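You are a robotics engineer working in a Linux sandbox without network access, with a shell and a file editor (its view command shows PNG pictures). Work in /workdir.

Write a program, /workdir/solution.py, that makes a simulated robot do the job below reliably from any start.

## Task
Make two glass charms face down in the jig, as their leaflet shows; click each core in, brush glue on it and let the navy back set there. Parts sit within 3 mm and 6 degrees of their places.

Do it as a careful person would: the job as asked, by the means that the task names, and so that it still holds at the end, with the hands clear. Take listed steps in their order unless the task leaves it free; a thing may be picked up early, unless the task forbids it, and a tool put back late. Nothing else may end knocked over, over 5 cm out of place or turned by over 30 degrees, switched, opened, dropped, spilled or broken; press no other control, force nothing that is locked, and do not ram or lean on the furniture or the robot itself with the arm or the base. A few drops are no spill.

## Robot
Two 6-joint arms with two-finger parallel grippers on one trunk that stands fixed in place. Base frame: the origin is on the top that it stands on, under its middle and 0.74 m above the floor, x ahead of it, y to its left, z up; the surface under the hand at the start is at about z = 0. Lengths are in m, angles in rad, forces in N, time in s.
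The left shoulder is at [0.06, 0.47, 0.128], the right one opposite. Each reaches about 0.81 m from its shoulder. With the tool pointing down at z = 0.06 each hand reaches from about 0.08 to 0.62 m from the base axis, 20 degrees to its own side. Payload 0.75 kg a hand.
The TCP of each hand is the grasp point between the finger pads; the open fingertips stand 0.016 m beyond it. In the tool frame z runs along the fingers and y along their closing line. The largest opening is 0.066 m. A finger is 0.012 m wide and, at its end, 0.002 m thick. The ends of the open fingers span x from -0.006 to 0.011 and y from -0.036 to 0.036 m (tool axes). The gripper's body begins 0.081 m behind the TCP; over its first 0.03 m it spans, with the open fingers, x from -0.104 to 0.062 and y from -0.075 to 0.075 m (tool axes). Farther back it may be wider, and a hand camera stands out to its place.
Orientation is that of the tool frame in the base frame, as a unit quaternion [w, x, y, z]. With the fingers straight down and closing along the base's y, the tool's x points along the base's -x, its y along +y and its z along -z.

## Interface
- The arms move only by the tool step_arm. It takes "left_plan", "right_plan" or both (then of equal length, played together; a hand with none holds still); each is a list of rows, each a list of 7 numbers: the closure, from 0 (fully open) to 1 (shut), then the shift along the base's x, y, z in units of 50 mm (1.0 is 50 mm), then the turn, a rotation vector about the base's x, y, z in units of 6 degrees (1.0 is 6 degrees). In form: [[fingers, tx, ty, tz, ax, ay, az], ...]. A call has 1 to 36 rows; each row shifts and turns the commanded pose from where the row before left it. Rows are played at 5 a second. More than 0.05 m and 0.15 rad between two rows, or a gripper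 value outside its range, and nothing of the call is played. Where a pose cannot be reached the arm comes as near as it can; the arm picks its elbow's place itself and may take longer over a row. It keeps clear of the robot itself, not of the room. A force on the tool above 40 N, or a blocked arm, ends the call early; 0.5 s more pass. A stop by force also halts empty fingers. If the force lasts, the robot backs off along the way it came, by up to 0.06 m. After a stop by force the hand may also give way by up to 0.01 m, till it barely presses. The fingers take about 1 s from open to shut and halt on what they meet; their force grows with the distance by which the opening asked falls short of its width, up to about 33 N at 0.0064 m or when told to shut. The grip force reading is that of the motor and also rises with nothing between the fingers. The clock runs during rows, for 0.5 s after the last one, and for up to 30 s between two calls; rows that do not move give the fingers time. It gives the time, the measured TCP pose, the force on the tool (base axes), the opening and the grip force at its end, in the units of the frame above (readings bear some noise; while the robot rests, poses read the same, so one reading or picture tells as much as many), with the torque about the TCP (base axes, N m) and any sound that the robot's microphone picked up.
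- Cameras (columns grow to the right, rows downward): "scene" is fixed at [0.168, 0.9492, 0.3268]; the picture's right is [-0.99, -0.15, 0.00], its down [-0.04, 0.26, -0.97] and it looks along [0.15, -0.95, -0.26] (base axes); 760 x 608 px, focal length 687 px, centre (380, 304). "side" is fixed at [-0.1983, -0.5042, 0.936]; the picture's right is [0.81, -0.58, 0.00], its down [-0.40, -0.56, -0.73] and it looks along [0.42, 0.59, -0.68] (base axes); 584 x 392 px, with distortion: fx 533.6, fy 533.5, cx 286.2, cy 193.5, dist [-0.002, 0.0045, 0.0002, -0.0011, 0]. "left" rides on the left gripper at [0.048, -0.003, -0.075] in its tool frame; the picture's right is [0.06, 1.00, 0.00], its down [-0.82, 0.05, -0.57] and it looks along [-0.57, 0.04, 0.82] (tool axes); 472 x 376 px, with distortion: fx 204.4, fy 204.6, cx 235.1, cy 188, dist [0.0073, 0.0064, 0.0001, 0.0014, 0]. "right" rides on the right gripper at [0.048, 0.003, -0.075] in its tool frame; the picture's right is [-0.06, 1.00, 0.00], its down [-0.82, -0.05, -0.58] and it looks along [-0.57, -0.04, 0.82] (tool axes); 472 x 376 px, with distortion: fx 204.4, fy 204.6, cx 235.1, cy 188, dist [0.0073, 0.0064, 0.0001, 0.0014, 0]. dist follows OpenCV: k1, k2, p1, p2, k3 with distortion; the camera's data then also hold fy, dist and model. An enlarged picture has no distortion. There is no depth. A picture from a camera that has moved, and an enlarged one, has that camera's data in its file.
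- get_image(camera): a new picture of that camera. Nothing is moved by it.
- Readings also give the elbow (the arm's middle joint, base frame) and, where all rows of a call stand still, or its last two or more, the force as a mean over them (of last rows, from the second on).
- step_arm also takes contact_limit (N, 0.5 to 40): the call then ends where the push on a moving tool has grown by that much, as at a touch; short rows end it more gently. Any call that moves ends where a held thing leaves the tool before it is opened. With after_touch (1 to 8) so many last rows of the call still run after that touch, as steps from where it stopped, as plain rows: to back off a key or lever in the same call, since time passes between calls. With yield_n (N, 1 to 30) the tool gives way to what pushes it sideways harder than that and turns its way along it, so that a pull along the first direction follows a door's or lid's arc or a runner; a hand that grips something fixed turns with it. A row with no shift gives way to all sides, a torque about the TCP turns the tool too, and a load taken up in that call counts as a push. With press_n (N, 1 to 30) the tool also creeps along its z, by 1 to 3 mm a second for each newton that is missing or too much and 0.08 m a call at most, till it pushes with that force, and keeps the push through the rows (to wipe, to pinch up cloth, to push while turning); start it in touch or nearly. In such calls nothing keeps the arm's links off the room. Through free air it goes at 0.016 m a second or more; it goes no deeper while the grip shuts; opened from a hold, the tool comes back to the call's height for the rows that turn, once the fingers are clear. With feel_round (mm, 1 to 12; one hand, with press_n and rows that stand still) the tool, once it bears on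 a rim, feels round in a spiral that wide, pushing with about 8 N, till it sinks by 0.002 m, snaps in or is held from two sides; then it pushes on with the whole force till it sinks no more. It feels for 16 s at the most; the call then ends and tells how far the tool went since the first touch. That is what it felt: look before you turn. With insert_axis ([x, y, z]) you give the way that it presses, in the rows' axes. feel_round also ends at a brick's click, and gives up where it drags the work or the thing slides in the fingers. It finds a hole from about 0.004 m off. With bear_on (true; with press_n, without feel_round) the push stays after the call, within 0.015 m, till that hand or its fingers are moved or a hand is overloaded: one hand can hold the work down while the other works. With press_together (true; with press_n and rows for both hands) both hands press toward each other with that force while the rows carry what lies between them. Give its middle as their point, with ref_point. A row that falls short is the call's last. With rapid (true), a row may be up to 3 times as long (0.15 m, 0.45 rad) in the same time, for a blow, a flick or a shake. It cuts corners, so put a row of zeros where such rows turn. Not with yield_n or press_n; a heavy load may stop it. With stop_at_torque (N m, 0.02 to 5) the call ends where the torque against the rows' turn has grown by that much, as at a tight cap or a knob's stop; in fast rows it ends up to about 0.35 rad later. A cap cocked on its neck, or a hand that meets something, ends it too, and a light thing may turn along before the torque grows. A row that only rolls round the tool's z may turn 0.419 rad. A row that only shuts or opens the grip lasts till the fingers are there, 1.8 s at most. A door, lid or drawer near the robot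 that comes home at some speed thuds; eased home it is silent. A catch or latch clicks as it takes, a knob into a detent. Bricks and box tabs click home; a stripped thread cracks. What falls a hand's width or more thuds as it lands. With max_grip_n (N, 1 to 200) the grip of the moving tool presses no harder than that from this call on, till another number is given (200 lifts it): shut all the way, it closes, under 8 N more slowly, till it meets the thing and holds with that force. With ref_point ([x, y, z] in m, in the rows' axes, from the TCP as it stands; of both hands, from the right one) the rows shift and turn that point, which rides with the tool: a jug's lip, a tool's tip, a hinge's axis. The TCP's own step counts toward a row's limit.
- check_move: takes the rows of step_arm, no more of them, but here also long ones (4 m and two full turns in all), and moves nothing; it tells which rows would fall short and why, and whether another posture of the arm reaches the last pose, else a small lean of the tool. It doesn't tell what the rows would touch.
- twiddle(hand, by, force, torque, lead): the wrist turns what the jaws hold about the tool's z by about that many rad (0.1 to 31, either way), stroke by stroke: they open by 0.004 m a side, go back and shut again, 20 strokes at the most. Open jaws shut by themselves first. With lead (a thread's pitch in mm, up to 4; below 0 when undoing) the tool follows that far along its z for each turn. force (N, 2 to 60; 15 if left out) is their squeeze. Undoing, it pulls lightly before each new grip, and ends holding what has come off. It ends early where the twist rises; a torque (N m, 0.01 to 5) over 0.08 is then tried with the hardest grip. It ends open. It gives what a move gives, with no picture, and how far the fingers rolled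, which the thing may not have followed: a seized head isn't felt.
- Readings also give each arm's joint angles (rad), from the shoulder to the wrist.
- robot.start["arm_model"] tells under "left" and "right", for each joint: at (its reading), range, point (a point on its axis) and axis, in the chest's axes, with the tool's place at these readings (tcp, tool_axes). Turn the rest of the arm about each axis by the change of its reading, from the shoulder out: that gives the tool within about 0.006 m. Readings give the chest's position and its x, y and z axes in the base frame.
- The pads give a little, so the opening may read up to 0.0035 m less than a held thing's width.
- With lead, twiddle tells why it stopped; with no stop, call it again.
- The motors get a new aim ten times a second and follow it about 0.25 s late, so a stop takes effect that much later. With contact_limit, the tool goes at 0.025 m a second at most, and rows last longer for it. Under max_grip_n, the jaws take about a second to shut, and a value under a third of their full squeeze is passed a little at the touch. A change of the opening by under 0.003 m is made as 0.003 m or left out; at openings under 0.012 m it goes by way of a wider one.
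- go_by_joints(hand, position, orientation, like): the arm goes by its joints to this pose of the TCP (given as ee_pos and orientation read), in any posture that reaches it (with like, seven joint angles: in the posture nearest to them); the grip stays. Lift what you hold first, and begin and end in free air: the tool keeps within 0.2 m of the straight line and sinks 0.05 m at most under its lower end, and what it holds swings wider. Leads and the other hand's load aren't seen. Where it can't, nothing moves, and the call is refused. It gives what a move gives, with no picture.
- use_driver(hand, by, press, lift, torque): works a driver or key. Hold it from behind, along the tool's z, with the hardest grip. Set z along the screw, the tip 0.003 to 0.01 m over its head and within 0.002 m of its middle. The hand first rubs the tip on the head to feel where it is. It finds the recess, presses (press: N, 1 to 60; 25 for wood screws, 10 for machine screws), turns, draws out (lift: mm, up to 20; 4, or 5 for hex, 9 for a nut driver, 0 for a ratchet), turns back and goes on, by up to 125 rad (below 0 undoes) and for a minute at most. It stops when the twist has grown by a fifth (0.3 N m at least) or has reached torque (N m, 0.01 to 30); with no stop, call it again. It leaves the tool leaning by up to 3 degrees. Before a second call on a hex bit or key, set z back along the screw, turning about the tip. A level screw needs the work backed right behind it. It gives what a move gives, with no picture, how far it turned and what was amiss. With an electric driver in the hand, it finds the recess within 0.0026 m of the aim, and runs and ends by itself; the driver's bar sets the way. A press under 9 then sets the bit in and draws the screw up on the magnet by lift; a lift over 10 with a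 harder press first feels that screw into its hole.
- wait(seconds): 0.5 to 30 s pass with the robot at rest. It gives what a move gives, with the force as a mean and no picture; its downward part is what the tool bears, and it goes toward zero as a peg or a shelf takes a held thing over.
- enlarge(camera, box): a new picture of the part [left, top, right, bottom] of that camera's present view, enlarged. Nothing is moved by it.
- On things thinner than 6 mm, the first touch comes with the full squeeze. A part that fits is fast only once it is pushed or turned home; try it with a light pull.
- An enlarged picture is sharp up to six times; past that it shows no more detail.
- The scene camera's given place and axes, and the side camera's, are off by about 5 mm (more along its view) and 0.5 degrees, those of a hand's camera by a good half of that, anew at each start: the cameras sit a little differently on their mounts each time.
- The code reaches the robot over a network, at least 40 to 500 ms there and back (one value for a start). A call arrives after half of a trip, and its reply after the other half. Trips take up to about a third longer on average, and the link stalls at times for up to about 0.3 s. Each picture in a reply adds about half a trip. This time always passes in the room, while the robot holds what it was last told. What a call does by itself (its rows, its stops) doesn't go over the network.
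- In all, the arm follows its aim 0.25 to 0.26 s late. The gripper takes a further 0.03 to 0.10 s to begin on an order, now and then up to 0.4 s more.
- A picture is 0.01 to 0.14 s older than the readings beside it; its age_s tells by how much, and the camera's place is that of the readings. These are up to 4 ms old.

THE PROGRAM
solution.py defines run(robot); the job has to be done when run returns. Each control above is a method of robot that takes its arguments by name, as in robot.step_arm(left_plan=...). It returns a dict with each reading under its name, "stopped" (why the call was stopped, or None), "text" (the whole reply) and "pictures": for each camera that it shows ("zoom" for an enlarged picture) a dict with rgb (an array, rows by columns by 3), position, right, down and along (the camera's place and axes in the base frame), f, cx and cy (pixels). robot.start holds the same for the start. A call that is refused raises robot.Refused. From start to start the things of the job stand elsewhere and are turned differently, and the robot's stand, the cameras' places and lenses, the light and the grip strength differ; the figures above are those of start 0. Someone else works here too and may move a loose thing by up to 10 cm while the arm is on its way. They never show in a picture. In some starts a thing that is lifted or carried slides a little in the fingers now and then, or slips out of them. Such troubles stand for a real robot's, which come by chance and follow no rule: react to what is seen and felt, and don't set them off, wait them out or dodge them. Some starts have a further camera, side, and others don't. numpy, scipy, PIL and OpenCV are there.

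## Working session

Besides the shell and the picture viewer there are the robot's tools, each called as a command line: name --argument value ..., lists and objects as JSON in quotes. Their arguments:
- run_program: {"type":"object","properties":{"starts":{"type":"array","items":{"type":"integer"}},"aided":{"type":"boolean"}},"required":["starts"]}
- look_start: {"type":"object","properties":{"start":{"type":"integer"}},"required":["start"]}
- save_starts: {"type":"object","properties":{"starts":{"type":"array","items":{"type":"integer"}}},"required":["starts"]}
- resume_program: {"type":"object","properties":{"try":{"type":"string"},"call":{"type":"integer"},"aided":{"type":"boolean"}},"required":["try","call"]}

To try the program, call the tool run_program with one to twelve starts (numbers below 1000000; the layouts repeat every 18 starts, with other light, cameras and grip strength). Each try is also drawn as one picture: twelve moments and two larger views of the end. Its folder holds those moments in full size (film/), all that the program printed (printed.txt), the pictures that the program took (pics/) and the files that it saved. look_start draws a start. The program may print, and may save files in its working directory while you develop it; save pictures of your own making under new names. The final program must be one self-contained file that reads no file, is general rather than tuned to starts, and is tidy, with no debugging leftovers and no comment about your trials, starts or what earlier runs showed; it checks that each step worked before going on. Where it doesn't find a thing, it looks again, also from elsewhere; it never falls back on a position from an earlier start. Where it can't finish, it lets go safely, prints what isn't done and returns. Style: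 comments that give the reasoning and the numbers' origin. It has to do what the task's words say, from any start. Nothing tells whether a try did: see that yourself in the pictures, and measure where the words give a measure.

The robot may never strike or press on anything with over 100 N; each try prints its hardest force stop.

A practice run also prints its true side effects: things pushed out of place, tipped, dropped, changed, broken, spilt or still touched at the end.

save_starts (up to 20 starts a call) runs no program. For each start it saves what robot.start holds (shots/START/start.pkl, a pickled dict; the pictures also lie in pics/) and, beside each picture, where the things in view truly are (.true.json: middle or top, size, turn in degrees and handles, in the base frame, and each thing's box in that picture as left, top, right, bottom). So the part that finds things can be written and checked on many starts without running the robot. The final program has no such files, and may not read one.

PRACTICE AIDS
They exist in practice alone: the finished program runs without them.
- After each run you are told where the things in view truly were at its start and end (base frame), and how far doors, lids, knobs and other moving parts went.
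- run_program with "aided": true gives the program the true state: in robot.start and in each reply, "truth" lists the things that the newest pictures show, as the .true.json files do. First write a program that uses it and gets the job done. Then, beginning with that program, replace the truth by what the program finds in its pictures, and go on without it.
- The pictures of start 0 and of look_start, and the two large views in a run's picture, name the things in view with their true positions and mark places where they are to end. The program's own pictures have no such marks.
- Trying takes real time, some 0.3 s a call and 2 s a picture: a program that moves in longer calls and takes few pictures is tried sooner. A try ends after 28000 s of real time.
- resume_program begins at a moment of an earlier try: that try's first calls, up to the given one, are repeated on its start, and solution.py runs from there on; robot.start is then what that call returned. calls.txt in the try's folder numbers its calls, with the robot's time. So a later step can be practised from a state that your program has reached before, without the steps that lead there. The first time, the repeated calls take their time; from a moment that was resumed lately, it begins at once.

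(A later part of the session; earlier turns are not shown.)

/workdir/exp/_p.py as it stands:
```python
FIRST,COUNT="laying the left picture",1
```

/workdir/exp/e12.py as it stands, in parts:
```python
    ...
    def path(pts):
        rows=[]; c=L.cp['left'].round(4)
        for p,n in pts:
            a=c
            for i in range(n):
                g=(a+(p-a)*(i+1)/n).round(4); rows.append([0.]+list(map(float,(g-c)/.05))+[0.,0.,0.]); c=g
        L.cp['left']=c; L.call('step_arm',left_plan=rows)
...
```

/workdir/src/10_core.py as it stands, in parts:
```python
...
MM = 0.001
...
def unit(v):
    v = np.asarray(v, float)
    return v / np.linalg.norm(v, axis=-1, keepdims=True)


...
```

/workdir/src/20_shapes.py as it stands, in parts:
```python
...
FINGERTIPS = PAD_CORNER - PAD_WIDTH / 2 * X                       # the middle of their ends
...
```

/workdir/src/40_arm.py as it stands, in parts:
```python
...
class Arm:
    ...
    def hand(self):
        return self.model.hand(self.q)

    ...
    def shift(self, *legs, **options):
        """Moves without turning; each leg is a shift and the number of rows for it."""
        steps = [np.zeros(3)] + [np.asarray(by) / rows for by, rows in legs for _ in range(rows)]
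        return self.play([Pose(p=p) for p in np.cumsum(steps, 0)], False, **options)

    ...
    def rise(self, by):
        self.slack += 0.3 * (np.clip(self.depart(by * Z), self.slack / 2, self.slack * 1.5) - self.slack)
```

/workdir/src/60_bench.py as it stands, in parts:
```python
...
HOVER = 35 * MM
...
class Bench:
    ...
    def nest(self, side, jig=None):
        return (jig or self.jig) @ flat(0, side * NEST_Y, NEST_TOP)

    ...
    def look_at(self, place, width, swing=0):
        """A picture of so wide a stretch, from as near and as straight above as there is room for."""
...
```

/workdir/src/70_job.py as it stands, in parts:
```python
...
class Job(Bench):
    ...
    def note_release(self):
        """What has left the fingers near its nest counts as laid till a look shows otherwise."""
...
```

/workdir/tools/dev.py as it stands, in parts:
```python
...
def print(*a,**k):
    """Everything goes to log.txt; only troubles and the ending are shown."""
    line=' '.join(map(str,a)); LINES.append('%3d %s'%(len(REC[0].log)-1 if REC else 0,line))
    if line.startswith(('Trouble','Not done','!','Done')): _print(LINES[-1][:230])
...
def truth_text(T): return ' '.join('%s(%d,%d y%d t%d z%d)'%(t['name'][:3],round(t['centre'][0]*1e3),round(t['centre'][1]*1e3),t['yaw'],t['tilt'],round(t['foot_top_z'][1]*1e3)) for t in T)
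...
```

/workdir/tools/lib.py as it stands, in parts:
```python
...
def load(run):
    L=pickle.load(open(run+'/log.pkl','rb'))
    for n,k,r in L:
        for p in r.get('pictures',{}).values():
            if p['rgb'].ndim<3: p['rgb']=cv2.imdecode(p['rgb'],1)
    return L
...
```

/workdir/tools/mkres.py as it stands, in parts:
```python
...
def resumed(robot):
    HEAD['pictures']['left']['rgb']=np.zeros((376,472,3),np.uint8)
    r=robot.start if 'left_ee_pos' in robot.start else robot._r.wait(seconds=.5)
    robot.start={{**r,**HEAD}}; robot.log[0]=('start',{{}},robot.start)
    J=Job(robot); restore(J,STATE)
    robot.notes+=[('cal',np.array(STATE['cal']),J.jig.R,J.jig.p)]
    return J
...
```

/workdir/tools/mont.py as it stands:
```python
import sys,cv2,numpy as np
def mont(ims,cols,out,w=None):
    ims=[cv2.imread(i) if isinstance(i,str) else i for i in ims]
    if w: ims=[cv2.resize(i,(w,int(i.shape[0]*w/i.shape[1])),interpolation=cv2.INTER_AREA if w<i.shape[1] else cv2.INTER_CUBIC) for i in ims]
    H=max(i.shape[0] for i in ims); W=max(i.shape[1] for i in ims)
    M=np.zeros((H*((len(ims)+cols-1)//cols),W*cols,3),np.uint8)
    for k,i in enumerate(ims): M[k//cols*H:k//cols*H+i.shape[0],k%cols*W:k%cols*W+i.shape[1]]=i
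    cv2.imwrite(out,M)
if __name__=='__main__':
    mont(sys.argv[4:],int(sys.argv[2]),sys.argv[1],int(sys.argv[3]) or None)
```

```bash
cd /workdir && cat src/40_arm.py
```

```text
# ---------------------------------------------------------------- the arm

class Trouble(Exception):
    """Something went otherwise than planned."""


class Dropped(Trouble):
    """The held thing has left the fingers."""


class Lost(Trouble):
    """A trouble that trying again won't mend."""


class Missing(Trouble):
    """A thing isn't where it was last seen."""


def read_pose(reply, hand):
    return Pose(Rotation.from_quat(np.roll(reply[hand + "_orientation"], -1)).as_matrix(),
                reply[hand + "_ee_pos"])


class Arm:
    """The left arm. The poses that go in and out are true ones, not the motors' readings."""
    OPEN = 66 * MM
    GRID = 0.1 * MM      # the commanded position is kept to this step, so rows are whole steps

    def __init__(self, robot):
        self.robot, self.model, self.closure = robot, Model(robot.start), 0.0
        self.chain, self.snaps = self.model.chain, 0
        # What each joint loses when it turns round (rad); a first figure that each lift corrects.
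        self.slack = np.array([0, 27, 15, 0, 7, 0]) * 1e-3
        self.take(robot.start)

    def take(self, reply):
        self.reply, self.gap = reply, reply["left_finger_gap"]
        self.snaps += "snap" in str(reply.get("heard"))
        self.q = self.chain.refined(read_pose(reply, "left"),
                                    np.array(reply["left_joint angles"])[self.chain.used])

    @property
    def hand(self):
        return self.model.hand(self.q)

    def outward(self, point):
        """The heading from the shoulder to a point."""
        away = point - self.chain.points[0]
        return np.arctan2(away[1], away[0])

    def angles(self, goal, elbow=0.55):
        """The readings that belong to a pose with the elbow up, or None if it is out of reach.

        A nearly straight elbow or wrist can't set the hand finely and makes the force reading wild.
        """
        heading = self.outward(goal.p)
        roll = np.arctan2(-goal.R[0, 1], goal.R[1, 1]) - heading
        q = self.chain.inverse(self.model.foot.inverse() @ goal, [-heading, 0.2, 1.5, 0, 1.4, wrap(roll)])
        if q is None:
            return None
        q = wrap(q - self.model.offsets)
        in_range = (q > self.chain.low + 0.08).all() and (q < self.chain.high - 0.08).all()
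        return q if in_range and q[2] > elbow and q[4] > 0.25 else None

    def play(self, poses, turning=True, **options):
        """Rows that lead from the first of these commanded poses through the others."""
        places = np.round(np.array([pose.p - poses[0].p for pose in poses]) / self.GRID) * self.GRID
        rows = [[self.closure, *(shift / (50 * MM)), *(turning * turn_between(a.R, b.R) / (6 * DEG))]
                for shift, a, b in zip(np.diff(places, axis=0), poses, poses[1:])]
        for first in range(0, len(rows), 36):
            try:
                self.take(self.robot.step_arm(left_plan=np.array(rows[first:first + 36]).tolist(), **options))
            except self.robot.Refused as refusal:
                raise Trouble(f"a move was refused: {refusal}")
            if "left the tool" in (self.reply["stopped"] or ""):
                raise Dropped("the held thing has left the fingers")
            if "meet the robot's body" in self.reply["text"]:
                raise Trouble("the arm would meet the robot's body")
            if self.reply["stopped"]:
                return False
        return True

    def shift(self, *legs, **options):
        """Moves without turning; each leg is a shift and the number of rows for it."""
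        steps = [np.zeros(3)] + [np.asarray(by) / rows for by, rows in legs for _ in range(rows)]
        return self.play([Pose(p=p) for p in np.cumsum(steps, 0)], False, **options)

    def follow(self, way):
        """Goes through these joint angles, in rows of some 35 mm and 0.125 rad at most."""
        poses = [self.chain.forward(way[0])]
        for a, b in zip(way, way[1:]):
            fine = [self.chain.forward(q) for q in np.linspace(a, b, 9)]
            rows = 8 * max(max(np.linalg.norm(v.p - u.p) / 0.035, np.linalg.norm(turn_between(u.R, v.R)) / 0.125)
                           for u, v in zip(fine, fine[1:]))
            poses += [self.chain.forward(q) for q in np.linspace(a, b, int(rows) + 2)[1:]]
        if not self.play(poses):
            raise Trouble("the arm was stopped on its way: " + str(self.reply["stopped"]))
        if np.linalg.norm(self.chain.forward(self.q).p - poses[-1].p) > 0.05:
            raise Trouble("the arm fell short")

    def open(self, gap=OPEN, rows=3):
        self.closure = 1 - gap / self.OPEN
        self.shift((np.zeros(3), rows))

    def shut(self, force):
        self.closure = 1.0
        self.shift((np.zeros(3), 1), max_grip_n=force)

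    def look(self, point=None, width=None):
        """A picture: the whole of it, or so wide a stretch around a point."""
        if point is None:
            reply = self.robot.get_image(camera="left")
        else:
            whole = self.robot.start["pictures"]["left"]
            size = np.array(np.shape(whole["rgb"])[1::-1], float)
            local = self.model.camera(self.q).inverse() @ point
            box = size * np.clip(whole["f"] * width / local[2] / size[1], 1 / 6, 1)
            middle = [whole["cx"], whole["cy"]] + whole["f"] * local[:2] / local[2]
            corner = np.clip(middle - box / 2, 0, size - box)
            reply = self.robot.enlarge(camera="left", box=np.r_[corner, corner + box].tolist())
        return View(next(iter(reply["pictures"].values())), self.model, self.q, self.gap)

    def come_down(self, by):
        """Shifts by this much, ending in a slow, slanted descent.

        The joints stick anywhere within some millimetres of their command. Coming from the
        same side each time, with every joint still moving, they stop within about 0.4 mm.
        """
        sideways = unit(np.cross(Z, self.hand.p - self.chain.points[0]))
        run_up = 20 * MM * Z + 7 * MM * sideways
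        last = 3 * MM * unit(run_up)
        if not self.shift((by + run_up, 2), (last - run_up, 3), (-last, 12), (np.zeros(3), 3)):
            raise Trouble("the hand met something: " + str(self.reply["stopped"]))

    def settle(self, point, place, within):
        """Brings a point of the hand down to a place, as often as it takes; returns the last miss."""
        # The first descent can end 5 mm low, so it stops well above.
        self.come_down(place + 7 * MM * Z - self.hand @ point)
        free = self.reply["left_contact_force"][2]
        for attempt in range(15):
            # Later misses are mostly scatter, so they are only partly made up for.
            self.come_down((place - self.hand @ point) * (1 if attempt < 2 else 0.6))
            miss = place - self.hand @ point
            if np.linalg.norm(miss / within) < min(1.1 + 0.1 * attempt, 1.6):
                return miss
            # In free air this reading scatters by 2 N.
            if miss[2] < -1.5 * MM and self.reply["left_contact_force"][2] > free + 7:
                raise Trouble("the hand rests on something")
        raise Trouble("the hand doesn't come to rest at its place")

    def depart(self, by):
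        """Goes straight by this much after a descent.

        Left alone, the wrist would start before the stickier shoulder and elbow and drag the
        fingertips 5 mm off the line. So each joint that turns round first takes up its slack,
        the shoulder with a little to spare: by itself it lifts nearly straight.
        Returns what each joint has lost.
        """
        start, q = self.chain.forward(self.q), self.q
        way = [q]
        for share in np.linspace(0, 1, 2 + int(np.linalg.norm(by) / (6 * MM)))[1:]:
            step = self.chain.inverse(start.shifted(share * by), way[-1])
            if step is None:
                break
            way.append(step)
        sense = np.sign(way[-1] - q)
        falling = np.sign(self.chain.inverse(start.shifted(-MM * Z), q) - q)
        slack = sense * (sense != falling) * (self.slack + [0, 0.004, 0, 0, 0, 0])
        way = [q, q + slack / 2] + [step + slack for step in way]
        if not self.play([self.chain.forward(step) for step in way]):
            raise Trouble("the hand was held back: " + str(self.reply["stopped"]))
        return (way[-1] - self.q) * sense

    def rise(self, by):
        self.slack += 0.3 * (np.clip(self.depart(by * Z), self.slack / 2, self.slack * 1.5) - self.slack)
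```

```bash
cd /workdir && tail -60 runs/062_start53/log.txt; ls runs/062_start53 runs/062_start53/film; cat tools/see.py; cat tools/mkres.py; cat exp/rest.py
```

```text
330    nest [0.18 0.19 0.34] 0.77 [-0.78  0.29] 0.99
330   print 0.97
330   tab -4
333    held [ 0.39 -0.07 -0.03] 0.1 1.0
333    nest [-0.    0.5   0.25] 0.83 [-0.81  0.23] 0.99
333   print 0.98
333   tab 0
334 Trouble: the held thing has left the fingers.
339    nest [-0.2   0.21  0.08] 0.85 [-0.7   0.26] 0.77
339    in bezel 0.36 0.95
339   print 0.99
339    inspect tab 0 0 TRUE gla(284,200 y-86 t0 z23) pic(284,200 y-92 t0 z24) nav(289,205 y-90 t0 z29) bra(294,200 y-92 t0 z28) ink(284,200 y-92 t0 z28)
339    disc at [4.39 4.63 0.  ] 0
345   slide from [-0.31 -0.05 -3.02] by [-4.39 -4.63 -0.  ] 0
346    slid [3.94 4.21 0.03] -0.0
347    slid [1.67 1.78 0.06] -0.0
348    slid [ 0.26  0.32 -0.14] -0.0
349 Trouble: the left back didn't lie right.
352    nest [-0.3   0.03 -0.09] 0.88 [0.04 0.79] 0.52
352    in bezel 0.94 0.94
352   print 0.99
352    inspect tab 0 0 TRUE gla(284,200 y-86 t0 z23) pic(284,200 y-92 t0 z24) nav(288,205 y-90 t0 z29) bra(293,200 y-91 t0 z28) ink(284,200 y-91 t0 z28)
352    disc at [3.28 3.84 0.  ] 0
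358   slide from [-0.48 -0.61 -3.15] by [-3.28 -3.84 -0.  ] 0
359    slid [3.21 3.85 0.12] 0.2
360    slid [1.76 2.33 0.16] 0.3
361    slid [-0.48  0.27  0.25] -0.1
362 Trouble: the left back didn't lie right.
365    nest [-0.14  0.08  0.21] 0.85 [-0.09  0.87] 0.55
365    in bezel 0.93 0.93
365   print 0.98
365    inspect tab 0 0 TRUE gla(284,200 y-86 t0 z23) pic(284,200 y-92 t0 z24) nav(288,205 y-90 t0 z29) bra(293,200 y-91 t0 z28) ink(284,200 y-91 t0 z28)
365    disc at [3.34 3.73 0.  ] 0
371   slide from [ 0.37 -1.32 -3.39] by [-3.34 -3.73 -0.  ] 0
372    slid [3.27 3.69 0.02] 0.3
373    slid [ 1.92  2.73 -0.04] 0.3
374    slid [-0.38 -0.22 -0.04] 0.1
375 Trouble: the left back didn't lie right.
378    nest [-0.09  0.17  0.03] 0.88 [-0.1   0.95] 0.54
378    in bezel 0.94 0.94
378   print 0.98
378    inspect tab 0 0 TRUE gla(284,200 y-86 t0 z23) pic(284,200 y-92 t0 z24) nav(288,205 y-90 t0 z29) bra(293,200 y-91 t0 z28) ink(284,200 y-91 t0 z28)
378    disc at [3.39 3.71 0.  ] 0
384   slide from [ 0.33 -0.19 -3.19] by [-3.39 -3.71 -0.  ] 0
385    slid [3.23 3.72 0.02] 0.0
386    slid [ 2.37  2.67 -0.04] 0.1
387    slid [0.07 0.67 0.07] 0.0
388 Trouble: the left back didn't lie right.
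391    nest [-0.09  0.21  0.7 ] 0.84 [-0.9  -0.08] 0.75
391    in bezel 0.41 0.96
391   print 0.98
391    inspect tab 0 0 TRUE gla(284,200 y-85 t0 z23) pic(284,200 y-92 t0 z24) nav(288,205 y-90 t0 z29) bra(293,200 y-91 t0 z28) ink(284,200 y-91 t0 z28)
391    disc at [4.38 4.56 0.  ] 0
397   slide from [ 0.53 -0.9  -3.38] by [-4.38 -4.56 -0.  ] 0
398    slid [4.24 4.44 0.04] 0.2
399    slid [1.55 2.14 0.16] 0.2
400    slid [-0.66  0.16  0.07] 0.0
401 Trouble: the left back didn't lie right.
401 Not done, because the left back didn't lie right: laying the left back, laying the right back, letting the glue set.
403 ! time 1116
runs/062_start53:
calls.txt
film
film.png
log.pkl
log.txt
notes.pkl
pics
printed.txt
solution.py

runs/062_start53/film:
00_0s.png
01_37s.png
02_86s.png
03_129s.png
04_187s.png
05_272s.png
06_341s.png
07_480s.png
08_660s.png
09_818s.png
10_957s.png
11_1116s.png
from lib import *
# usage: see.py run [cols] [slice or call numbers]  : noted pictures with overlays
run=sys.argv[1]; cols=int(sys.argv[2]) if len(sys.argv)>2 else 5
log=load('runs/'+run); N={n[0]:n for n in notes('runs/'+run)}; ims=[]
I=[i for i,(n,k,r) in enumerate(log) if i and r.get('pictures') and i in N]
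if len(sys.argv)>3: I=eval('I['+sys.argv[3]+']') if ':' in sys.argv[3] else [int(i) for i in sys.argv[3].split(',') if log[int(i)][2].get('pictures')]
w=min(944,1760//cols)
for i in I:
    im=list(log[i][2]['pictures'].values())[0]['rgb'][:,:,::-1]; k=w/im.shape[1]; im=cv2.resize(im,None,fx=k,fy=k,interpolation=cv2.INTER_AREA if k<1 else cv2.INTER_CUBIC); n=N.get(i,(i,''))
    if n[1]=='fits':
        for uv,ok in n[2]:
            for u,o in list(zip((uv+.5)*k-.5,ok))[::1 if k>1 else 2]: cv2.circle(im,tuple((u*16).round().astype(int).tolist()),14,(255,0,255) if o else (255,255,0),-1,cv2.LINE_AA,4)
    cv2.putText(im,f'{i} {n[1] if n[1]!="fits" else ""}',(5,22),0,.7,(0,0,255),2); ims.append(im)
mont(ims,cols,'view/a.png')
# usage: mkres.py run call exp.py : solution.py that resumes with the knowledge of the last state note at or before that call
from lib import *
run=sys.argv[1]; call=int(sys.argv[2]); log=load('runs/'+run); N=notes('runs/'+run); st=log[0][2]
SS=[n[1] for n in N if n[0]=='state']; print('states at',[s['call'] for s in SS])
S=[s for s in SS if s['call']<=call][-1]
pic={k:(np.asarray(v).tolist() if k!='rgb' else None) for k,v in st['pictures']['left'].items()}
head={'arm_model':st['arm_model'],'chest position':st['chest position'],'pictures':{'left':pic}}
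txt=f'''
STATE={S!r}
HEAD={head!r}
def resumed(robot):
    HEAD['pictures']['left']['rgb']=np.zeros((376,472,3),np.uint8)
    r=robot.start if 'left_ee_pos' in robot.start else robot._r.wait(seconds=.5)
    robot.start={{**r,**HEAD}}; robot.log[0]=('start',{{}},robot.start)
    J=Job(robot); restore(J,STATE)
    robot.notes+=[('cal',np.array(STATE['cal']),J.jig.R,J.jig.p)]
    return J
'''
open('exp/_head.py','w').write(txt); os.system('./mk.sh exp/_head.py '+' '.join(sys.argv[3:]))
print('resume at call',S['call'],S['stacks'])
def experiment(robot):
    J=resumed(robot); steps=J.steps()[1:]
    first=next(i for i,s in enumerate(steps) if s[0]==FIRST); J.steps=lambda:steps[first:first+COUNT]
    if J.arm.hand.p[2]<.06: J.arm.rise(HOVER)
    J.carry_out()
```

```bash
cd /workdir && cat runs/062_start53/calls.txt | sed -n 325,352p | cut -c1-260; python tools/see.py 062_start53 4 333,339,352,365; ls runs/062_start51; cat runs/062_start51/printed.txt | tail -30 | cut -c1-300
```

```text
325 909.3 s step_arm
326 911.7 s step_arm
327 914.0 s step_arm
328 915.1 s step_arm
329 920.0 s step_arm
330 920.3 s enlarge
331 921.6 s step_arm
332 926.5 s step_arm
333 926.8 s enlarge
334 929.1 s step_arm
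335 930.7 s step_arm
336 933.1 s step_arm
337 934.8 s step_arm
338 935.9 s step_arm
339 936.2 s enlarge
340 941.5 s step_arm
341 942.7 s step_arm
342 947.6 s step_arm
343 952.5 s step_arm
344 957.4 s step_arm
345 961.0 s step_arm
346 962.7 s step_arm
347 964.4 s step_arm
348 966.0 s step_arm
349 968.5 s step_arm
350 970.3 s step_arm
351 971.4 s step_arm
352 971.8 s enlarge
calls.txt
film
film.png
log.pkl
log.txt
notes.pkl
pics
printed.txt
solution.py
177 Trouble: the held thing has left the fingers.
194 Trouble: the held thing has left the fingers.
231 Trouble: the fingers didn't close on the picture.
265 Trouble: the fingers didn't close on the picture.
328 Trouble: the right picture isn't where it was.
407 Not done, because the right picture can't be taken where it lies: laying the right picture, laying the left core, clicking the left core in, laying the right core, clicking the right core in, gluing the left core, gluing the r
409 ! time 1051
```

View /workdir/view/a.png

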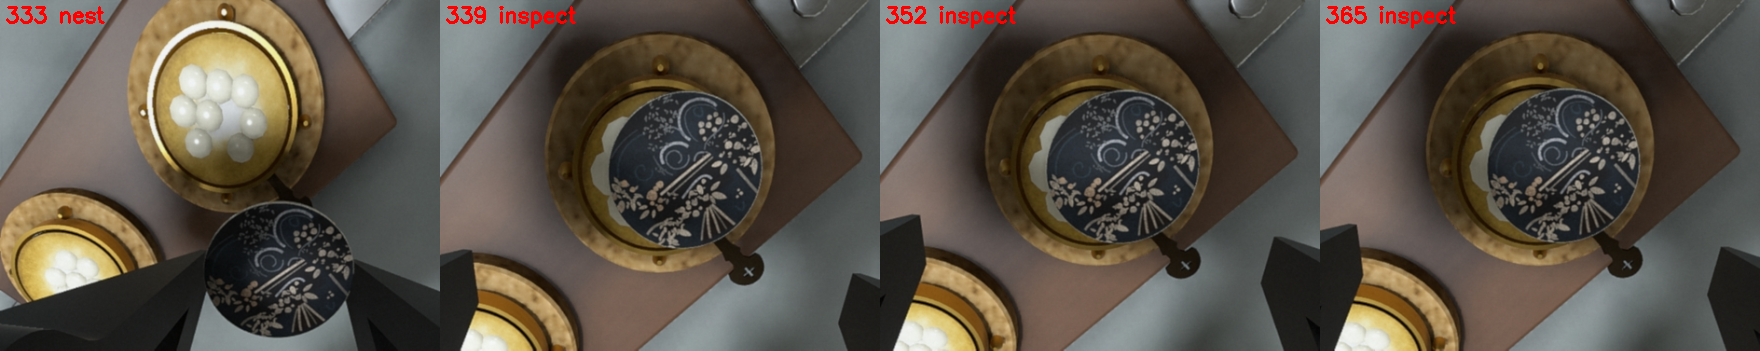

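```bash
cd /workdir && cat mk.sh fin.sh; ls src exp; cat src/9*.py | head -150; cat exp/all.py; cat exp/wedge.py; cat src/80_run.py
```

```text
#!/bin/bash
# usage: mk.sh exp/file.py   -> solution.py = src + dev wrapper + experiment
cd /workdir; cat src/[1-8]*.py tools/dev.py "$@" > solution.py; python -m py_compile solution.py && echo built
#!/bin/bash
# the final program: the sources without their development lines
cd /workdir; cat src/[0-8]*.py | grep -v '# dev$' > solution.py; python -m py_compile solution.py && echo built $(wc -l < solution.py) lines
awk 'length>120{print "long",NR,length}' solution.py | tr '\n' ' '; python tools/unused.py
exp:
_head.py
_p.py
_t.py
all.py
b1.py
b2.py
b3.py
b4.py
b5.py
base.py
c1.py
creep.py
e1.py
e10.py
e11.py
e12.py
e2.py
e3.py
e4.py
e5.py
e6.py
e7.py
e8.py
e9.py
f1.py
f2.py
f3.py
f4.py
f5.py
f6.py
f7.py
f8.py
f9.py
flip.py
g1.py
h1.py
h2.py
h3.py
p1.py
p2.py
p3.py
p4.py
rest.py
roll.py
shear.py
skew.py
wedge.py

src:
10_core.py
20_shapes.py
30_find.py
40_arm.py
50_room.py
60_bench.py
70_job.py
80_run.py
def experiment(robot):
    J=Job(robot); J.carry_out(); print('! time',round(J.arm.reply['time']))
def experiment(robot):
    J=resumed(robot); J.stacks[-1].append(GLASS); J.let_go_at=J.lying.pop((GLASS,-1)).shifted(0); J.let_go_at=flat(*J.nest(-1).p[:2],0); J.arm.closure=0.
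    J.persist(J.add,GLASS,-1); print('! ok')


def run(robot):
    Job(robot).carry_out()cat: 'src/9*.py': No such file or directory
```

```bash
cd /workdir && cat src/20_shapes.py | sed -n 1,200p
```

```text
# ---------------------------------------------------------------- shapes
# Lengths are measured from pictures of the things, in mm.

LIGHTER = np.ones(3)

# A finger's inner face in the tool frame, y counted outward from half the opening: a point
# 25 mm up its back, the two corners of its tip, and a point 25 mm up its front.
FINGER = np.array([[13.4, 13.0, -10.1], [8.6, -0.1, 14.9], [-1.35, -0.1, 15.05], [-10.25, 2.3, -9.95]]) * MM
FINGER_END = 1.8 * MM    # thickness of the tip
PAD_CORNER, PAD_WIDTH = np.array([9.3, 0, 15.8]) * MM, 11 * MM    # the corner on the camera's side
FINGERTIPS = PAD_CORNER - PAD_WIDTH / 2 * X                       # the middle of their ends

NEST_Y = 40 * MM         # the nests' middles along the jig
NEST_TOP = 20 * MM
BOARD_TOP = 8 * MM
BOARD_BORDER, TABLE_BORDER = 4.6 * MM, 6.6 * MM     # the wood round a board's mat and round the grey top


def finger_corners(side, gap):
    return (FINGER + Y * gap / 2) * [1, side, 1]


def grip_point(lean, height):
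    """The middle of the pads at this height over their lowest corner, in the tool frame."""
    back = min(height / max(np.sin(abs(lean)), 1e-6), PAD_WIDTH) / 2
    up = (height - back * np.sin(abs(lean))) / np.cos(lean)
    return PAD_CORNER - [back if lean >= 0 else PAD_WIDTH - back, 0, up]


def finger_points(gap):
    """Points on the fingers' last 25 mm, in the tool frame."""
    half = gap / 2 / MM
    rings = [(15.8, -1.7, 9.5, 2), (11, -3.5, 10, 4.2), (5, -5.5, 11, 7), (-10, -10.5, 13.5, 13)]
    return np.array([(x, side * (half + y), z) for z, front, back, thick in rings for side in (-1, 1)
                     for x in np.linspace(front, back, 4) for y in (0, thick)]) * MM


# The gripper's body (from the robot's description and pictures): the fingers' roots, the rail
# that they run on and, across that, the two camera brackets.
BODY_POINTS = np.array(
    [(x, y, -45) for x in (-20, 28) for y in np.linspace(-60, 60, 7)]
    + [(x, y, z) for x in np.linspace(-34, 36, 4) for y in np.linspace(-75, 75, 9) for z in (-81, -108, -135)]
    + [(x, y, -115) for x in (-20, 28) for y in (-105, 105)]
    + [(x, y, z) for x in (-115, -95, -75, -55, 50, 65) for y in (-32, 0, 32) for z in (-81, -108, -135)]) * MM


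def finger_outline(gap):
    edges = []
    for side in (-1, 1):
        back, near, far, front = finger_corners(side, gap)
        edges += [segment(near + side * FINGER_END * Y, back, X, LIGHTER, 16),
                  segment(near, far, -side * Y, LIGHTER, 12),
                  segment(far, front, -side * Y, LIGHTER, 16)]
    return sum(edges[1:], edges[0])


def jig_outline(eye, empty=True):
    """The jig's edges that turn away from the eye: there no wall or shadow lies beside them."""
    edges = []
    for side in (-1, 1):
        nest = Pose(p=side * NEST_Y * Y)
        rim = circle(29.8 * MM, 19.5 * MM, -LIGHTER, 90).placed(nest)
        edges.append(rim[rim.facing(eye) < -0.05])
        if empty:
            hole = circle(16.35 * MM, 20.4 * MM, LIGHTER, 60).placed(nest)
            edges.append(hole[hole.facing(eye) > 0.05])
    corners = np.array([[1, 1, 1], [-1, 1, 1], [-1, -1, 1], [1, -1, 1]]) * [39.9, 79.9, 11.0] * MM
    for a, b in zip(corners, np.roll(corners, -1, 0)):
        edge = segment(a, b, np.cross(unit(b - a), Z), [-0.1, 0.5, 0.8], 24)   # brown to grey
        passing = edge.points + (eye - edge.points) * (NEST_TOP - a[2]) / (eye[2] - a[2])
        clear = np.hypot(passing[:, 0], np.abs(passing[:, 1]) - NEST_Y) > 32 * MM
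        edges.append(edge[clear & (edge.facing(eye) < -0.03)])
    return sum(edges[1:], edges[0])


def board_outline(eye):
    """Where a board's green mat meets its wooden border."""
    corners = np.array([[1, 1, 1], [-1, 1, 1], [-1, -1, 1], [1, -1, 1]]) * [103, 65.3, 8] * MM
    edges = [segment(a, b, np.cross(unit(b - a), Z), [1, 0.6, 0.3], 20)
             for a, b in zip(corners, np.roll(corners, -1, 0))]
    return sum(edges[1:], edges[0])


def ledge_outline(border):
    """Where the redder border of a board or of the table begins, to both sides of a disc."""
    left, right = (segment(np.array([border, side * 22 * MM, 0]), np.array([border, side * 42 * MM, 0]), -X, [1, 0, -1], 20)
                   for side in (-1, 1))
    return lambda eye: left + right


BEZEL_RADIUS, BEZEL_HEIGHT, BEZEL_MOUTH, BEZEL_LIP = np.array([21.5, 7.8, 20.12, 17.2]) * MM
TAB_TOP = 7.3 * MM
PINS = 24.3 * MM * spokes(8)[1::2]     # around each nest; they leave a bezel 0.8 mm of play


def passing(points, eye, z):
    """How far from the z axis the lines of sight to these points cross the height z."""
    at = points + (eye - points) * (z - points[:, 2:]) / (eye[2] - points[:, 2:])
    return np.hypot(at[:, 0], at[:, 1])


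def rim_outline(eye):
    """Both edges of a bezel's top. Polished brass is bright or dark as the light falls."""
    return circle(BEZEL_RADIUS, BEZEL_HEIGHT, 0, 96) + circle(BEZEL_MOUTH, BEZEL_HEIGHT, 0, 96)


class Part:
    """A kind of round part. Its frame is in the middle of its wall's foot.

    `seat` is the frame's height over the nest when the part is in place, and `stand` its place
    on the left board; the right board is the mirror image. `to_brass` is the change of colour
    from its face to the bezel around it.
    """
    dome, contrast = 0.0, 0.2
    force = 4                 # a card buckles under a hard grip

    def __init__(self, name, radius, height, seat, stand=(0, 0, 0), to_brass=0):
        self.name, self.radius, self.height, self.seat = name, radius * MM, height * MM, seat * MM
        self.stand, self.face = np.array(stand) * MM, circle(self.radius, self.height, to_brass, 96)
        self.points = self.radius * spokes(24) + self.height * Z

    def place(self, side):
        return self.stand * [1, side, 1]

    def outline(self, eye):
        """The far half of the top edge and the near half of the foot."""
        top, foot = circle(self.radius, self.height, 0), circle(self.radius, 0, 0)
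        return top[top.facing(eye) < 0] + foot[foot.facing(eye) > 0]

    def in_bezel(self, pose):
        """Its outline in a bezel's frame, less what the bezel's wall hides."""
        face = self.face.placed(pose)
        return lambda eye: face[(face.points[:, 2] > BEZEL_HEIGHT)
                                | (passing(face.points, eye, BEZEL_HEIGHT) < BEZEL_MOUTH - 0.3 * MM)]


class Bezel(Part):
    """The brass ring. Its x axis runs along its tab."""
    force = 12

    def __init__(self):
        super().__init__("bezel", BEZEL_RADIUS / MM, BEZEL_HEIGHT / MM, 0)
        tab = np.array([(27, 0), (33, -5), (33, 5), (38, -4), (38, 4), (40.5, 0)]) * MM
        self.points = np.vstack([self.points, np.c_[tab, [TAB_TOP] * len(tab)]])

    def outline(self, eye):
        foot, lip = circle(BEZEL_RADIUS, 0, 0), circle(BEZEL_LIP, 1.2 * MM, 0)
        return (rim_outline(eye) + foot[passing(foot.points, eye, BEZEL_HEIGHT) > BEZEL_RADIUS + 0.5 * MM]
                + lip[passing(lip.points, eye, BEZEL_HEIGHT) < BEZEL_MOUTH - 0.5 * MM])


class Glass(Part):
    """Clear but for a pale ring at its rim; its dome hangs under its frame."""
    dome, contrast = 5 * MM, 0.06

    def __init__(self):
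        super().__init__("glass", 19, 2, 1.3, (-75, 35, 19))
        # Against the brass the ring looks 0.2 mm wider than it does in the open.
        self.face = circle(19.2 * MM, self.height, (0.1, -0.2, -1), 96) + circle(18.1 * MM, self.height, (0, 0.4, 1), 96)

    def outline(self, eye):
        return super().outline(eye) + circle(17.9 * MM, self.height, 0)


class Back(Part):
    """Its sharpest edge is where the navy print ends, just inside the pale cut edge."""

    def __init__(self):
        super().__init__("back", 19, 1, 8, (77, -35, 18))
        self.face = circle(18.75 * MM, self.height, LIGHTER, 96)

    def outline(self, eye):
        return self.face


BEZEL, GLASS, BACK = Bezel(), Glass(), Back()
PICTURE = Part("picture", 19, 1, 3.5, (5, -35, 18), (-0.3, -0.6, -1))
CORE = Part("core", 18.9, 3, 6, (5, 35, 18), (-1, -1, -0.6))      # it sinks by 1 mm when it clicks
DISCS = [GLASS, PICTURE, CORE, BACK]
CARDS = [PICTURE, BACK]     # each has a plain face and a printed one

# The brush and its holder share a frame while it stands there: on the table under their middle.
BRUSH_ON_BOARD = Pose(p=np.array([71, -35, 0]) * MM)
SAMPLE_ON_BOARD = Pose(p=np.array([74, 38, 0]) * MM)     # a finished charm, at the same place on the left
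BRUSH_GRIP = 70 * MM
BRUSH_RADIUS, BRUSH_TIP, BRUSH_TOP, HOLDER_RADIUS, HOLDER_TOP = np.array([8, 14, 122, 17, 44]) * MM


def flanks(eye, low, high):
    """The two straight edges of an upright cylinder or cone; its ends are (radius, height)."""
    angle, half = np.arctan2(eye[1], eye[0]), np.arccos(low[0] / np.hypot(eye[0], eye[1]))
    left, right = (segment(low[0] * out + low[1] * Z, high[0] * out + high[1] * Z, out, 0, 24)
                   for out in (turn(Z * (angle + half)) @ X, turn(Z * (angle - half)) @ X))
    return left + right


def band(eye, radius, z, change):
    """The near half of a ring at which an upright cylinder changes colour, going up."""
```

```bash
cd /workdir && cat tools/dev.py; python - <<'E'
import sys; sys.path.insert(0,'tools')
from lib import *
log=load('runs/062_start53')
for i in range(333,350):
    n,k,r=log[i]
    print(i,n,round(r['time'],1),np.round(np.array(r.get('left_ee_pos',[0,0,0]))*1e3,1),r.get('left_contact_force'),r.get('left_finger_gap'),r.get('stopped'),r.get('heard'))
print(log[334][2]['text'][:1500])
print(np.round(np.array(log[334][1]['left_plan'])[:,1:4]*50,1))
E
```

```text
import pickle, time, traceback
np.set_printoptions(linewidth=200,suppress=True,precision=2)
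class Rec:
    def __init__(s,robot): s._r=robot; s.start=robot.start; s.Refused=robot.Refused; s.log=[('start',{},robot.start)]; s.notes=[]
    def __getattr__(s,name):
        def f(**k):
            r=getattr(s._r,name)(**k); s.log.append((name,k,r)); return r
        return f
    def save(s):
        out=[]
        for n,k,r in s.log:
            r=dict(r); r['pictures']={c:{**p,'rgb':cv2.imencode('.png',np.asarray(p['rgb']))[1]} for c,p in r.get('pictures',{}).items() if n!='start' or c=='left'}; out.append((n,k,r))
        pickle.dump(out,open('log.pkl','wb')); pickle.dump(s.notes,open('notes.pkl','wb'))
REC=[]; _print=print; LINES=[]
def print(*a,**k):
    """Everything goes to log.txt; only troubles and the ending are shown."""
    line=' '.join(map(str,a)); LINES.append('%3d %s'%(len(REC[0].log)-1 if REC else 0,line))
    if line.startswith(('Trouble','Not done','!','Done')): _print(LINES[-1][:230])
def run(robot):
    rec=Rec(robot); REC[:]=[rec]; LINES[:]=[]
    try: experiment(rec)
    except Exception: print('!',traceback.format_exc()[-200:]); LINES.append(traceback.format_exc())
    finally: rec.save(); open('log.txt','w').write('\n'.join(LINES)+'\n')
def state_of(J):
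    P=lambda p:None if p is None else (p.R.tolist(),p.p.tolist())
    return dict(cal=next(n for n in REC[0].notes if n[0]=='cal')[1].tolist(),jig=P(J.jig),leaflet=P(J.leaflet),boards={s:P(b) for s,b in J.boards.items()},call=len(REC[0].log)-1,
        lying={(k[0].name,k[1]):P(p) for k,p in J.lying.items()},unsure=[(k[0].name,k[1]) for k in J.unsure],flipped=[(k[0].name,k[1]) for k in J.flipped],stacks={s:len(v) for s,v in J.stacks.items()},closure=J.arm.closure,slack=J.arm.slack.tolist(),
        held=J.held and ((J.held[0][0].name,J.held[0][1]),P(J.held[1])),flowers=None if J.flowers is None else J.flowers.round(5).tolist(),brush=P(J.brush),taken=P(J.taken_at),letgo=P(J.let_go_at))
def truth_text(T): return ' '.join('%s(%d,%d y%d t%d z%d)'%(t['name'][:3],round(t['centre'][0]*1e3),round(t['centre'][1]*1e3),t['yaw'],t['tilt'],round(t['foot_top_z'][1]*1e3)) for t in T)
def note(tag,*a):
    rec=REC[0]; i=len(rec.log)-1
    if tag=='cal': rec.notes.append((tag,)+a); print('cal',a[0]*1e3)
    elif tag in('state','trouble'):
        if any(n[0]=='cal' for n in rec.notes): rec.notes.append(('state',state_of(a[0])))
    elif tag=='fits':
        rec.notes.append((i,tag,[(m.view.pixels(f.pose.inverse()@c,m.points),f.on_edge[-len(m.points):]) for f in a if hasattr(f,'on_edge') for m,c in zip(f.matches[-1:],f.cameras[-1:])]))
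    else:
        rec.notes.append((i,tag)+a)
        if tag in('pick','lay','stroke'): print('  ',tag,*[x*1e3 for x in a])
        if tag=='held': print('   held',a[0]*1e3,round(a[1][1]/DEG,1),round(a[2],2))
        if tag=='nest': print('   nest',a[0]*1e3,round(a[1],2),a[2][:2]*1e3,round(a[3],2))
        if tag=='inspect':
            print('   inspect tab',round(a[4]/DEG),round(a[5],2),'TRUE',truth_text([t for t in rec.log[-1][2].get('truth',[]) if np.hypot(*(np.array(t['centre'])-a[3])[:2])<.025]))
def tell(name):
    print('   T',truth_text([t for t in REC[0].log[-1][2].get('truth',[]) if name in t['name']]))
def restore(J,S):
    P=lambda p:None if p is None else Pose(np.array(p[0]),p[1]); parts={p.name:p for p in [BEZEL]+DISCS}
    J.arm.model.set(np.array(S['cal'])); J.arm.closure=S['closure']; J.arm.slack=np.array(S['slack'])
    J.jig=P(S['jig']); J.leaflet=P(S['leaflet']); J.boards={s:P(b) for s,b in S['boards'].items()}
    J.stacks={s:([BEZEL]+DISCS)[:n] for s,n in S['stacks'].items()}
    J.lying={(parts[k[0]],k[1]):P(p) for k,p in S['lying'].items()}; J.unsure={(parts[k[0]],k[1]) for k in S['unsure']}
    J.flipped={(parts[k[0]],k[1]) for k in S.get('flipped',[])}
    J.held=S['held'] and ((parts[S['held'][0][0]],S['held'][0][1]),P(S['held'][1])); J.brush=P(S['brush']); J.flowers=S.get('flowers') and np.array(S['flowers']); J.taken_at=P(S['taken']); J.let_go_at=P(S.get('letgo'))Traceback (most recent call last):
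  File "<stdin>", line 6, in <module>
KeyError: 'time'
```

```bash
cd /workdir && python - <<'E'
import sys; sys.path.insert(0,'tools')
from lib import *
log=load('runs/062_start53')
for i in range(332,350):
    n,k,r=log[i]
    print(i,n,r.get('time'),np.round(np.array(r.get('left_ee_pos',[0,0,0]))*1e3,1),r.get('left_contact_force'),r.get('left_finger_gap'),r.get('stopped'),r.get('heard'))
print(log[334][2]['text'][:1200])
print(np.round(np.array(log[334][1]['left_plan'])[:5,1:4]*50,1))
print([t for t in log[339][2]['truth'] if 'nav' in t['name']])
E
grep -l -i "glue\b\|set" runs/06*/printed.txt | head -3
```

```text
332 step_arm 926.5 [321.3 193.5  79.9] [4.2, -3.3, 3.7] 0.0372 None None
333 enlarge None [0. 0. 0.] None None None None
334 step_arm 929.1 [287.3 202.9  57.8] [0.3, 0.1, 3.0] 0.024 stopped in row 6 (left hand): the held thing left the tool; the commanded pose is now the measured one None
335 step_arm 930.7 [287.  202.8  57.7] [2.3, -2.4, 0.8] 0.032 None None
336 step_arm 933.1 [287.3 201.7  97.6] [0.4, -0.4, -7.0] 0.032 None None
337 step_arm 934.8 [287.8 202.2  98.4] [-0.6, -0.7, -6.7] 0.066 None None
338 step_arm 935.9 [288.5 201.4  98.7] [-2.1, 3.2, 2.3] 0.066 None None
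339 enlarge None [0. 0. 0.] None None None None
340 step_arm 941.5 [289.2 200.6  96.6] [-3.2, 3.5, -0.2] 0.0184 None None
341 step_arm 942.7 [290.8 204.6  81.7] [0.4, -1.8, 4.9] 0.0184 None None
342 step_arm 947.6 [294.6 210.4  67.8] [1.5, -0.7, 4.9] 0.0184 None None
343 step_arm 952.5 [291.1 207.3  55. ] [0.6, 0.3, 4.2] 0.0184 None None
344 step_arm 957.4 [291.9 208.2  48.2] [0.7, 1.4, 4.2] 0.0184 None None
345 step_arm 961.0 [291.5 207.8  45.2] [2.1, -0.4, 11.1] 0.0184 None None
346 step_arm 962.7 [291.  207.4  45.2] [0.1, 7.9, 5.0] 0.0186 None None
347 step_arm 964.4 [288.7 205.1  45.2] [2.7, 5.1, 7.6] 0.018 None None
348 step_arm 966.0 [287.3 203.7  45. ] [0.1, 7.9, 7.2] 0.0184 None None
349 step_arm 968.5 [282.5 199.2  77.9] [0.8, 0.3, -7.8] 0.0184 None None
time: 929.1
left_ee_pos: [0.2873, 0.2029, 0.0578]
left_orientation: [-0.012, 0.365, 0.931, -0.014]
left_contact_force: [0.3, 0.1, 3.0]
left_ft_torque: [0.08, 0.1, -0.03]
left_finger_gap: 0.024
left_gripper_force: 0.2
left_joint angles: [0.845, 0.133, 0.0, 2.002, 0.042, 1.018, 0.075]
left_elbow: [0.1249, 0.3961, 0.4181]
right_ee_pos: [0.3959, -0.4706, 0.2045]
right_orientation: [-0.004, -0.002, 1.0, -0.002]
right_contact_force: [0.1, 0.1, -0.4]
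right_ft_torque: [-0.02, 0.0, 0.03]
right_finger_gap: 0.066
right_gripper_force: 0.1
right_joint angles: [0.002, -0.068, 0.0, 1.731, -0.005, 1.489, -0.002]
right_elbow: [0.0989, -0.4699, 0.4311]
left joints allow a turn about the tool's z of: [3.142, -2.967]
chest position: [-0.0, -0.0, 0.128]
chest axes: [[1.0, 0.0, 0.0], [0.0, 1.0, 0.0], [0.0, 0.0, 1.0]]
stopped in row 6 (left hand): the held thing left the tool; the commanded pose is now the measured one
[[-14.5   6.9  -3.3]
 [-14.5   6.9  -3.2]
 [ -1.5  -1.5  -5.7]
 [ -1.4  -1.4  -5.7]
 [ -1.4  -1.4  -5.8]]
[{'name': 'navy card back', 'centre': [0.289, 0.205, 0.028], 'size': [0.038, 0.038, 0.001], 'yaw': -90.0, 'tilt': 0, 'foot_top_z': [0.028, 0.029]}, {'name': 'navy card back', 'centre': [0.418, -0.017, 0.019], 'size': [0.038, 0.038, 0.001], 'yaw': -88.0, 'tilt': 0, 'foot_top_z': [0.018, 0.019]}]
runs/062_start53/printed.txt
```

```bash
cd /workdir && cat > exp/glue1.py <<'E'
def experiment(robot):
    J=resumed(robot); arm=J.arm
    J.note_release() if J.held else None
    arm.closure=1-18/66; t0=arm.reply['time']
    tip=FINGERTIPS; nest=J.nest(1)
    off=np.array([4.4,4.6,0])*MM
    top=nest.p+off+9*MM*Z
    arm.shift((top+3*MM*Z-arm.hand@tip,4))
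    print('! down',arm.reply['time']-t0,(arm.hand@tip-top)*1e3)
    arm.shift((np.zeros(3),8),press_n=PRESS)
    first=arm.hand@tip
    print('! pressed',arm.reply['time']-t0,(arm.hand@tip-top)*1e3,arm.reply['left_contact_force'])
    for i in range(4):
        left=(-off-(arm.hand@tip-first))*[1,1,0]
        if left@unit(-off)>.7*MM:
            arm.shift((left,4),press_n=PRESS); print('! slid',arm.reply['time']-t0,(arm.hand@tip-first)*1e3,arm.reply['left_contact_force'])
    arm.rise(HOVER); J.look_at(nest.p,.09); print('!',truth_text([t for t in robot.log[-1][2]['truth'] if abs(t['centre'][1]-.2)<.03 and abs(t['centre'][0]-.29)<.03]))
E
echo 'PRESS=3' > exp/_p.py; python tools/mkres.py 062_start53 334 exp/_p.py exp/glue1.py
```

```text
built
states at [38, 38, 51, 66, 92, 113, 138, 160, 184, 205, 214, 238, 245, 280, 306, 316, 334, 349, 362, 375, 388, 401]
resume at call 334 {1: 4, -1: 4}
```

resume_program --try "062_start53" --call 334 --aided true

```text
start 53: the program ran to its end; ended at 945 s after 9 calls; force stops 0; side effects: none; picture: runs/063_start53/film.png
truly, at the start (base frame, m): brass bezel middle [0.403, 0.135, 0.004], turned -157.0 degrees; glass cabochon middle [0.208, 0.437, 0.018], turned -81.0 degrees; picture disc middle [0.298, 0.381, 0.019], turned -81.0 degrees; navy card back middle [0.369, 0.393, 0.019], turned -81.0 degrees; brass bezel middle [0.118, 0.194, 0.004], turned 43.0 degrees; glass cabochon middle [0.268, -0.091, 0.018], turned -88.0 degrees; picture disc middle [0.345, -0.018, 0.019], turned -88.0 degrees; navy card back middle [0.417, -0.016, 0.019], turned -88.0 degrees; inked core middle [0.287, 0.45, 0.02], turned -81.0 degrees; inked core middle [0.348, -0.088, 0.02], turned -88.0 degrees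; album page middle [0.375, -0.463, 0.017], turned -90.0 degrees; album page middle [0.375, -0.551, 0.017], turned -90.0 degrees; album front cover middle [0.375, -0.375, 0.018], turned -90.0 degrees; album leaflet middle [0.559, -0.375, 0.133], turned -90.0 degrees; page board middle [0.375, -0.375, 0.008], turned -90.0 degrees; album page middle [0.375, -0.287, 0.017], turned -90.0 degrees
truly, at the end (base frame, m): brass bezel middle [0.294, 0.12, 0.024], turned -91.0 degrees; glass cabochon middle [0.284, 0.2, 0.02], turned -86.0 degrees; picture disc middle [0.284, 0.2, 0.024], turned -92.0 degrees; navy card back middle [0.288, 0.205, 0.028], turned -90.0 degrees; brass bezel middle [0.293, 0.2, 0.024], turned -92.0 degrees; glass cabochon middle [0.285, 0.12, 0.02], turned -90.0 degrees; picture disc middle [0.284, 0.12, 0.024], turned -91.0 degrees; navy card back middle [0.418, -0.017, 0.019], turned -88.0 degrees; inked core middle [0.284, 0.2, 0.026], turned -91.0 degrees; inked core middle [0.285, 0.12, 0.026], turned -90.0 degrees; album page middle [0.375, -0.463, 0.017], turned -90.0 degrees; album page middle [0.375, -0.551, 0.017], turned -90.0 degrees; album front cover middle [0.375, -0.375, 0.018], turned -90.0 degrees; album leaflet middle [0.559, -0.375, 0.133], turned -90.0 degrees; page board middle [0.375, -0.375, 0.008], turned -90.0 degrees; left layer board middle [0.288, 0.415, 0.009], turned -81.0 degrees
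  1 ! down 1.7999999999999545 [-0.15 -2.29  8.26]
  2 ! pressed 4.2999999999999545 [ 0.23 -2.08 -0.28] [0.9, -1.4, 11.3]
  3 ! slid 5.899999999999977 [-0.73 -0.73  0.14] [2.8, 3.0, 3.3]
  4 ! slid 7.5 [-2.48 -2.87  0.28] [2.7, 6.5, 9.9]
  5 ! slid 9.199999999999932 [-4.18 -4.33 -0.01] [2.3, 7.9, 7.9]
  9 ! gla(284,200 y-86 t0 z23) pic(284,200 y-92 t0 z24) nav(288,205 y-90 t0 z29) bra(293,200 y-92 t0 z28) ink(284,200 y-91 t0 z28)
```

```bash
cd /workdir && echo 'PRESS=14' > exp/_p.py; python tools/mkres.py 062_start53 334 exp/_p.py exp/glue1.py; cat exp/shear.py; ls runs | head -70 | tr '\n' ' '
```

```text
built
states at [38, 38, 51, 66, 92, 113, 138, 160, 184, 205, 214, 238, 245, 280, 306, 316, 334, 349, 362, 375, 388, 401]
resume at call 334 {1: 4, -1: 4}
def shear(J,side,wait):
    arm=J.arm; nest=J.nest(side); J.set_disc(side,BACK,5.5*MM); J.stacks[side].append(BACK); arm.open(rows=1); t0=arm.reply['time']; pt=grip_point(0,0)
    arm.come_down(nest@(5*MM*Z)-arm.hand@pt); arm.look(nest.p,.08); note('pic'); tell('navy')
    while wait>0: REC[0].wait(seconds=min(30,wait)); wait-=30
    arm.shut(7); print('TEST after',arm.reply['time']-t0,'gap',arm.gap,(arm.hand@pt-nest.p)*1e3,arm.reply['text'].split('chest axes')[1].split('\n')[1:]); arm.look(nest.p,.08); note('pic'); tell('navy'); tell('core')
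    arm.open(rows=1); arm.rise(.03)
002_start1 003_start4 003_start6 004_start0 005_start0 006_start3 007_start6 008_start0 008_start1 008_start14 008_start6 009_start0 009_start6 010_start0 011_start0 011_start1 012_start0 013_start1 013_start3 014_start1 014_start3 015_start1 015_start3 016_start13 016_start9 017_start10 017_start15 018_start10 018_start15 019_start16 020_start10 020_start15 021_start15 022_start15 023_start15 024_start15 025_start15 026_start15 027_start15 028_start15 029_start10 029_start3 030_start16 030_start2 030_start5 030_start6 030_start7 030_start8 031_start16 031_start2 031_start5 031_start6 031_start7 031_start8 032_start1 032_start10 032_start11 032_start12 032_start17 032_start4 032_start6 032_start7 033_start11 034_start11 035_start11 036_start11 037_start11 038_start11 039_start11 040_start11 
```

resume_program --try "062_start53" --call 334 --aided true

```text
start 53: the program ran to its end; ended at 949 s after 10 calls; force stops 0; side effects: none; picture: runs/064_start53/film.png
truly, at the start (base frame, m): brass bezel middle [0.403, 0.135, 0.004], turned -157.0 degrees; glass cabochon middle [0.208, 0.437, 0.018], turned -81.0 degrees; picture disc middle [0.298, 0.381, 0.019], turned -81.0 degrees; navy card back middle [0.369, 0.393, 0.019], turned -81.0 degrees; brass bezel middle [0.118, 0.194, 0.004], turned 43.0 degrees; glass cabochon middle [0.268, -0.091, 0.018], turned -88.0 degrees; picture disc middle [0.345, -0.018, 0.019], turned -88.0 degrees; navy card back middle [0.417, -0.016, 0.019], turned -88.0 degrees; inked core middle [0.287, 0.45, 0.02], turned -81.0 degrees; inked core middle [0.348, -0.088, 0.02], turned -88.0 degrees; album page middle [0.375, -0.463, 0.017], turned -90.0 degrees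; album page middle [0.375, -0.551, 0.017], turned -90.0 degrees; album front cover middle [0.375, -0.375, 0.018], turned -90.0 degrees; album leaflet middle [0.559, -0.375, 0.133], turned -90.0 degrees; page board middle [0.375, -0.375, 0.008], turned -90.0 degrees; album page middle [0.375, -0.287, 0.017], turned -90.0 degrees
truly, at the end (base frame, m): brass bezel middle [0.294, 0.12, 0.024], turned -91.0 degrees; glass cabochon middle [0.286, 0.199, 0.02], turned -87.0 degrees; picture disc middle [0.285, 0.199, 0.024], turned -88.0 degrees; navy card back middle [0.258, 0.179, 0.022], turned -88.0 degrees; brass bezel middle [0.295, 0.198, 0.024], turned -94.0 degrees; navy card back middle [0.418, -0.017, 0.019], turned -88.0 degrees; inked core middle [0.285, 0.199, 0.026], turned -87.0 degrees; inked core middle [0.285, 0.12, 0.026], turned -90.0 degrees; album page middle [0.375, -0.463, 0.017], turned -90.0 degrees; album page middle [0.375, -0.551, 0.017], turned -90.0 degrees; album front cover middle [0.375, -0.375, 0.018], turned -90.0 degrees; album leaflet middle [0.559, -0.375, 0.133], turned -90.0 degrees; page board middle [0.375, -0.375, 0.008], turned -90.0 degrees; left layer board middle [0.288, 0.415, 0.009], turned -81.0 degrees; nut board middle [0.245, -0.525, 0.004], turned -90.0 degrees; album page middle [0.375, -0.287, 0.017], turned -90.0 degrees
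  1 ! down 1.7000000000000455 [-2.34 -1.6   3.93]
  2 ! pressed 4.2000000000000455 [-1.15 -3.7  -1.68] [-3.4, 4.5, 13.9]
  3 ! slid 5.800000000000068 [-0.14 -0.01  0.04] [0.2, 10.2, 21.0]
  4 ! slid 7.5 [-0.14 -0.15  0.21] [3.4, 13.8, 16.9]
  5 ! slid 9.200000000000045 [-0.22 -0.46  0.38] [6.3, 18.8, 16.6]
  6 ! slid 10.800000000000068 [-0.33 -0.91  0.93] [6.7, 23.2, 16.4]
 10 ! gla(286,199 y-87 t0 z23) pic(285,199 y-88 t0 z24) bra(295,198 y-94 t0 z28) ink(285,199 y-87 t0 z28)
```

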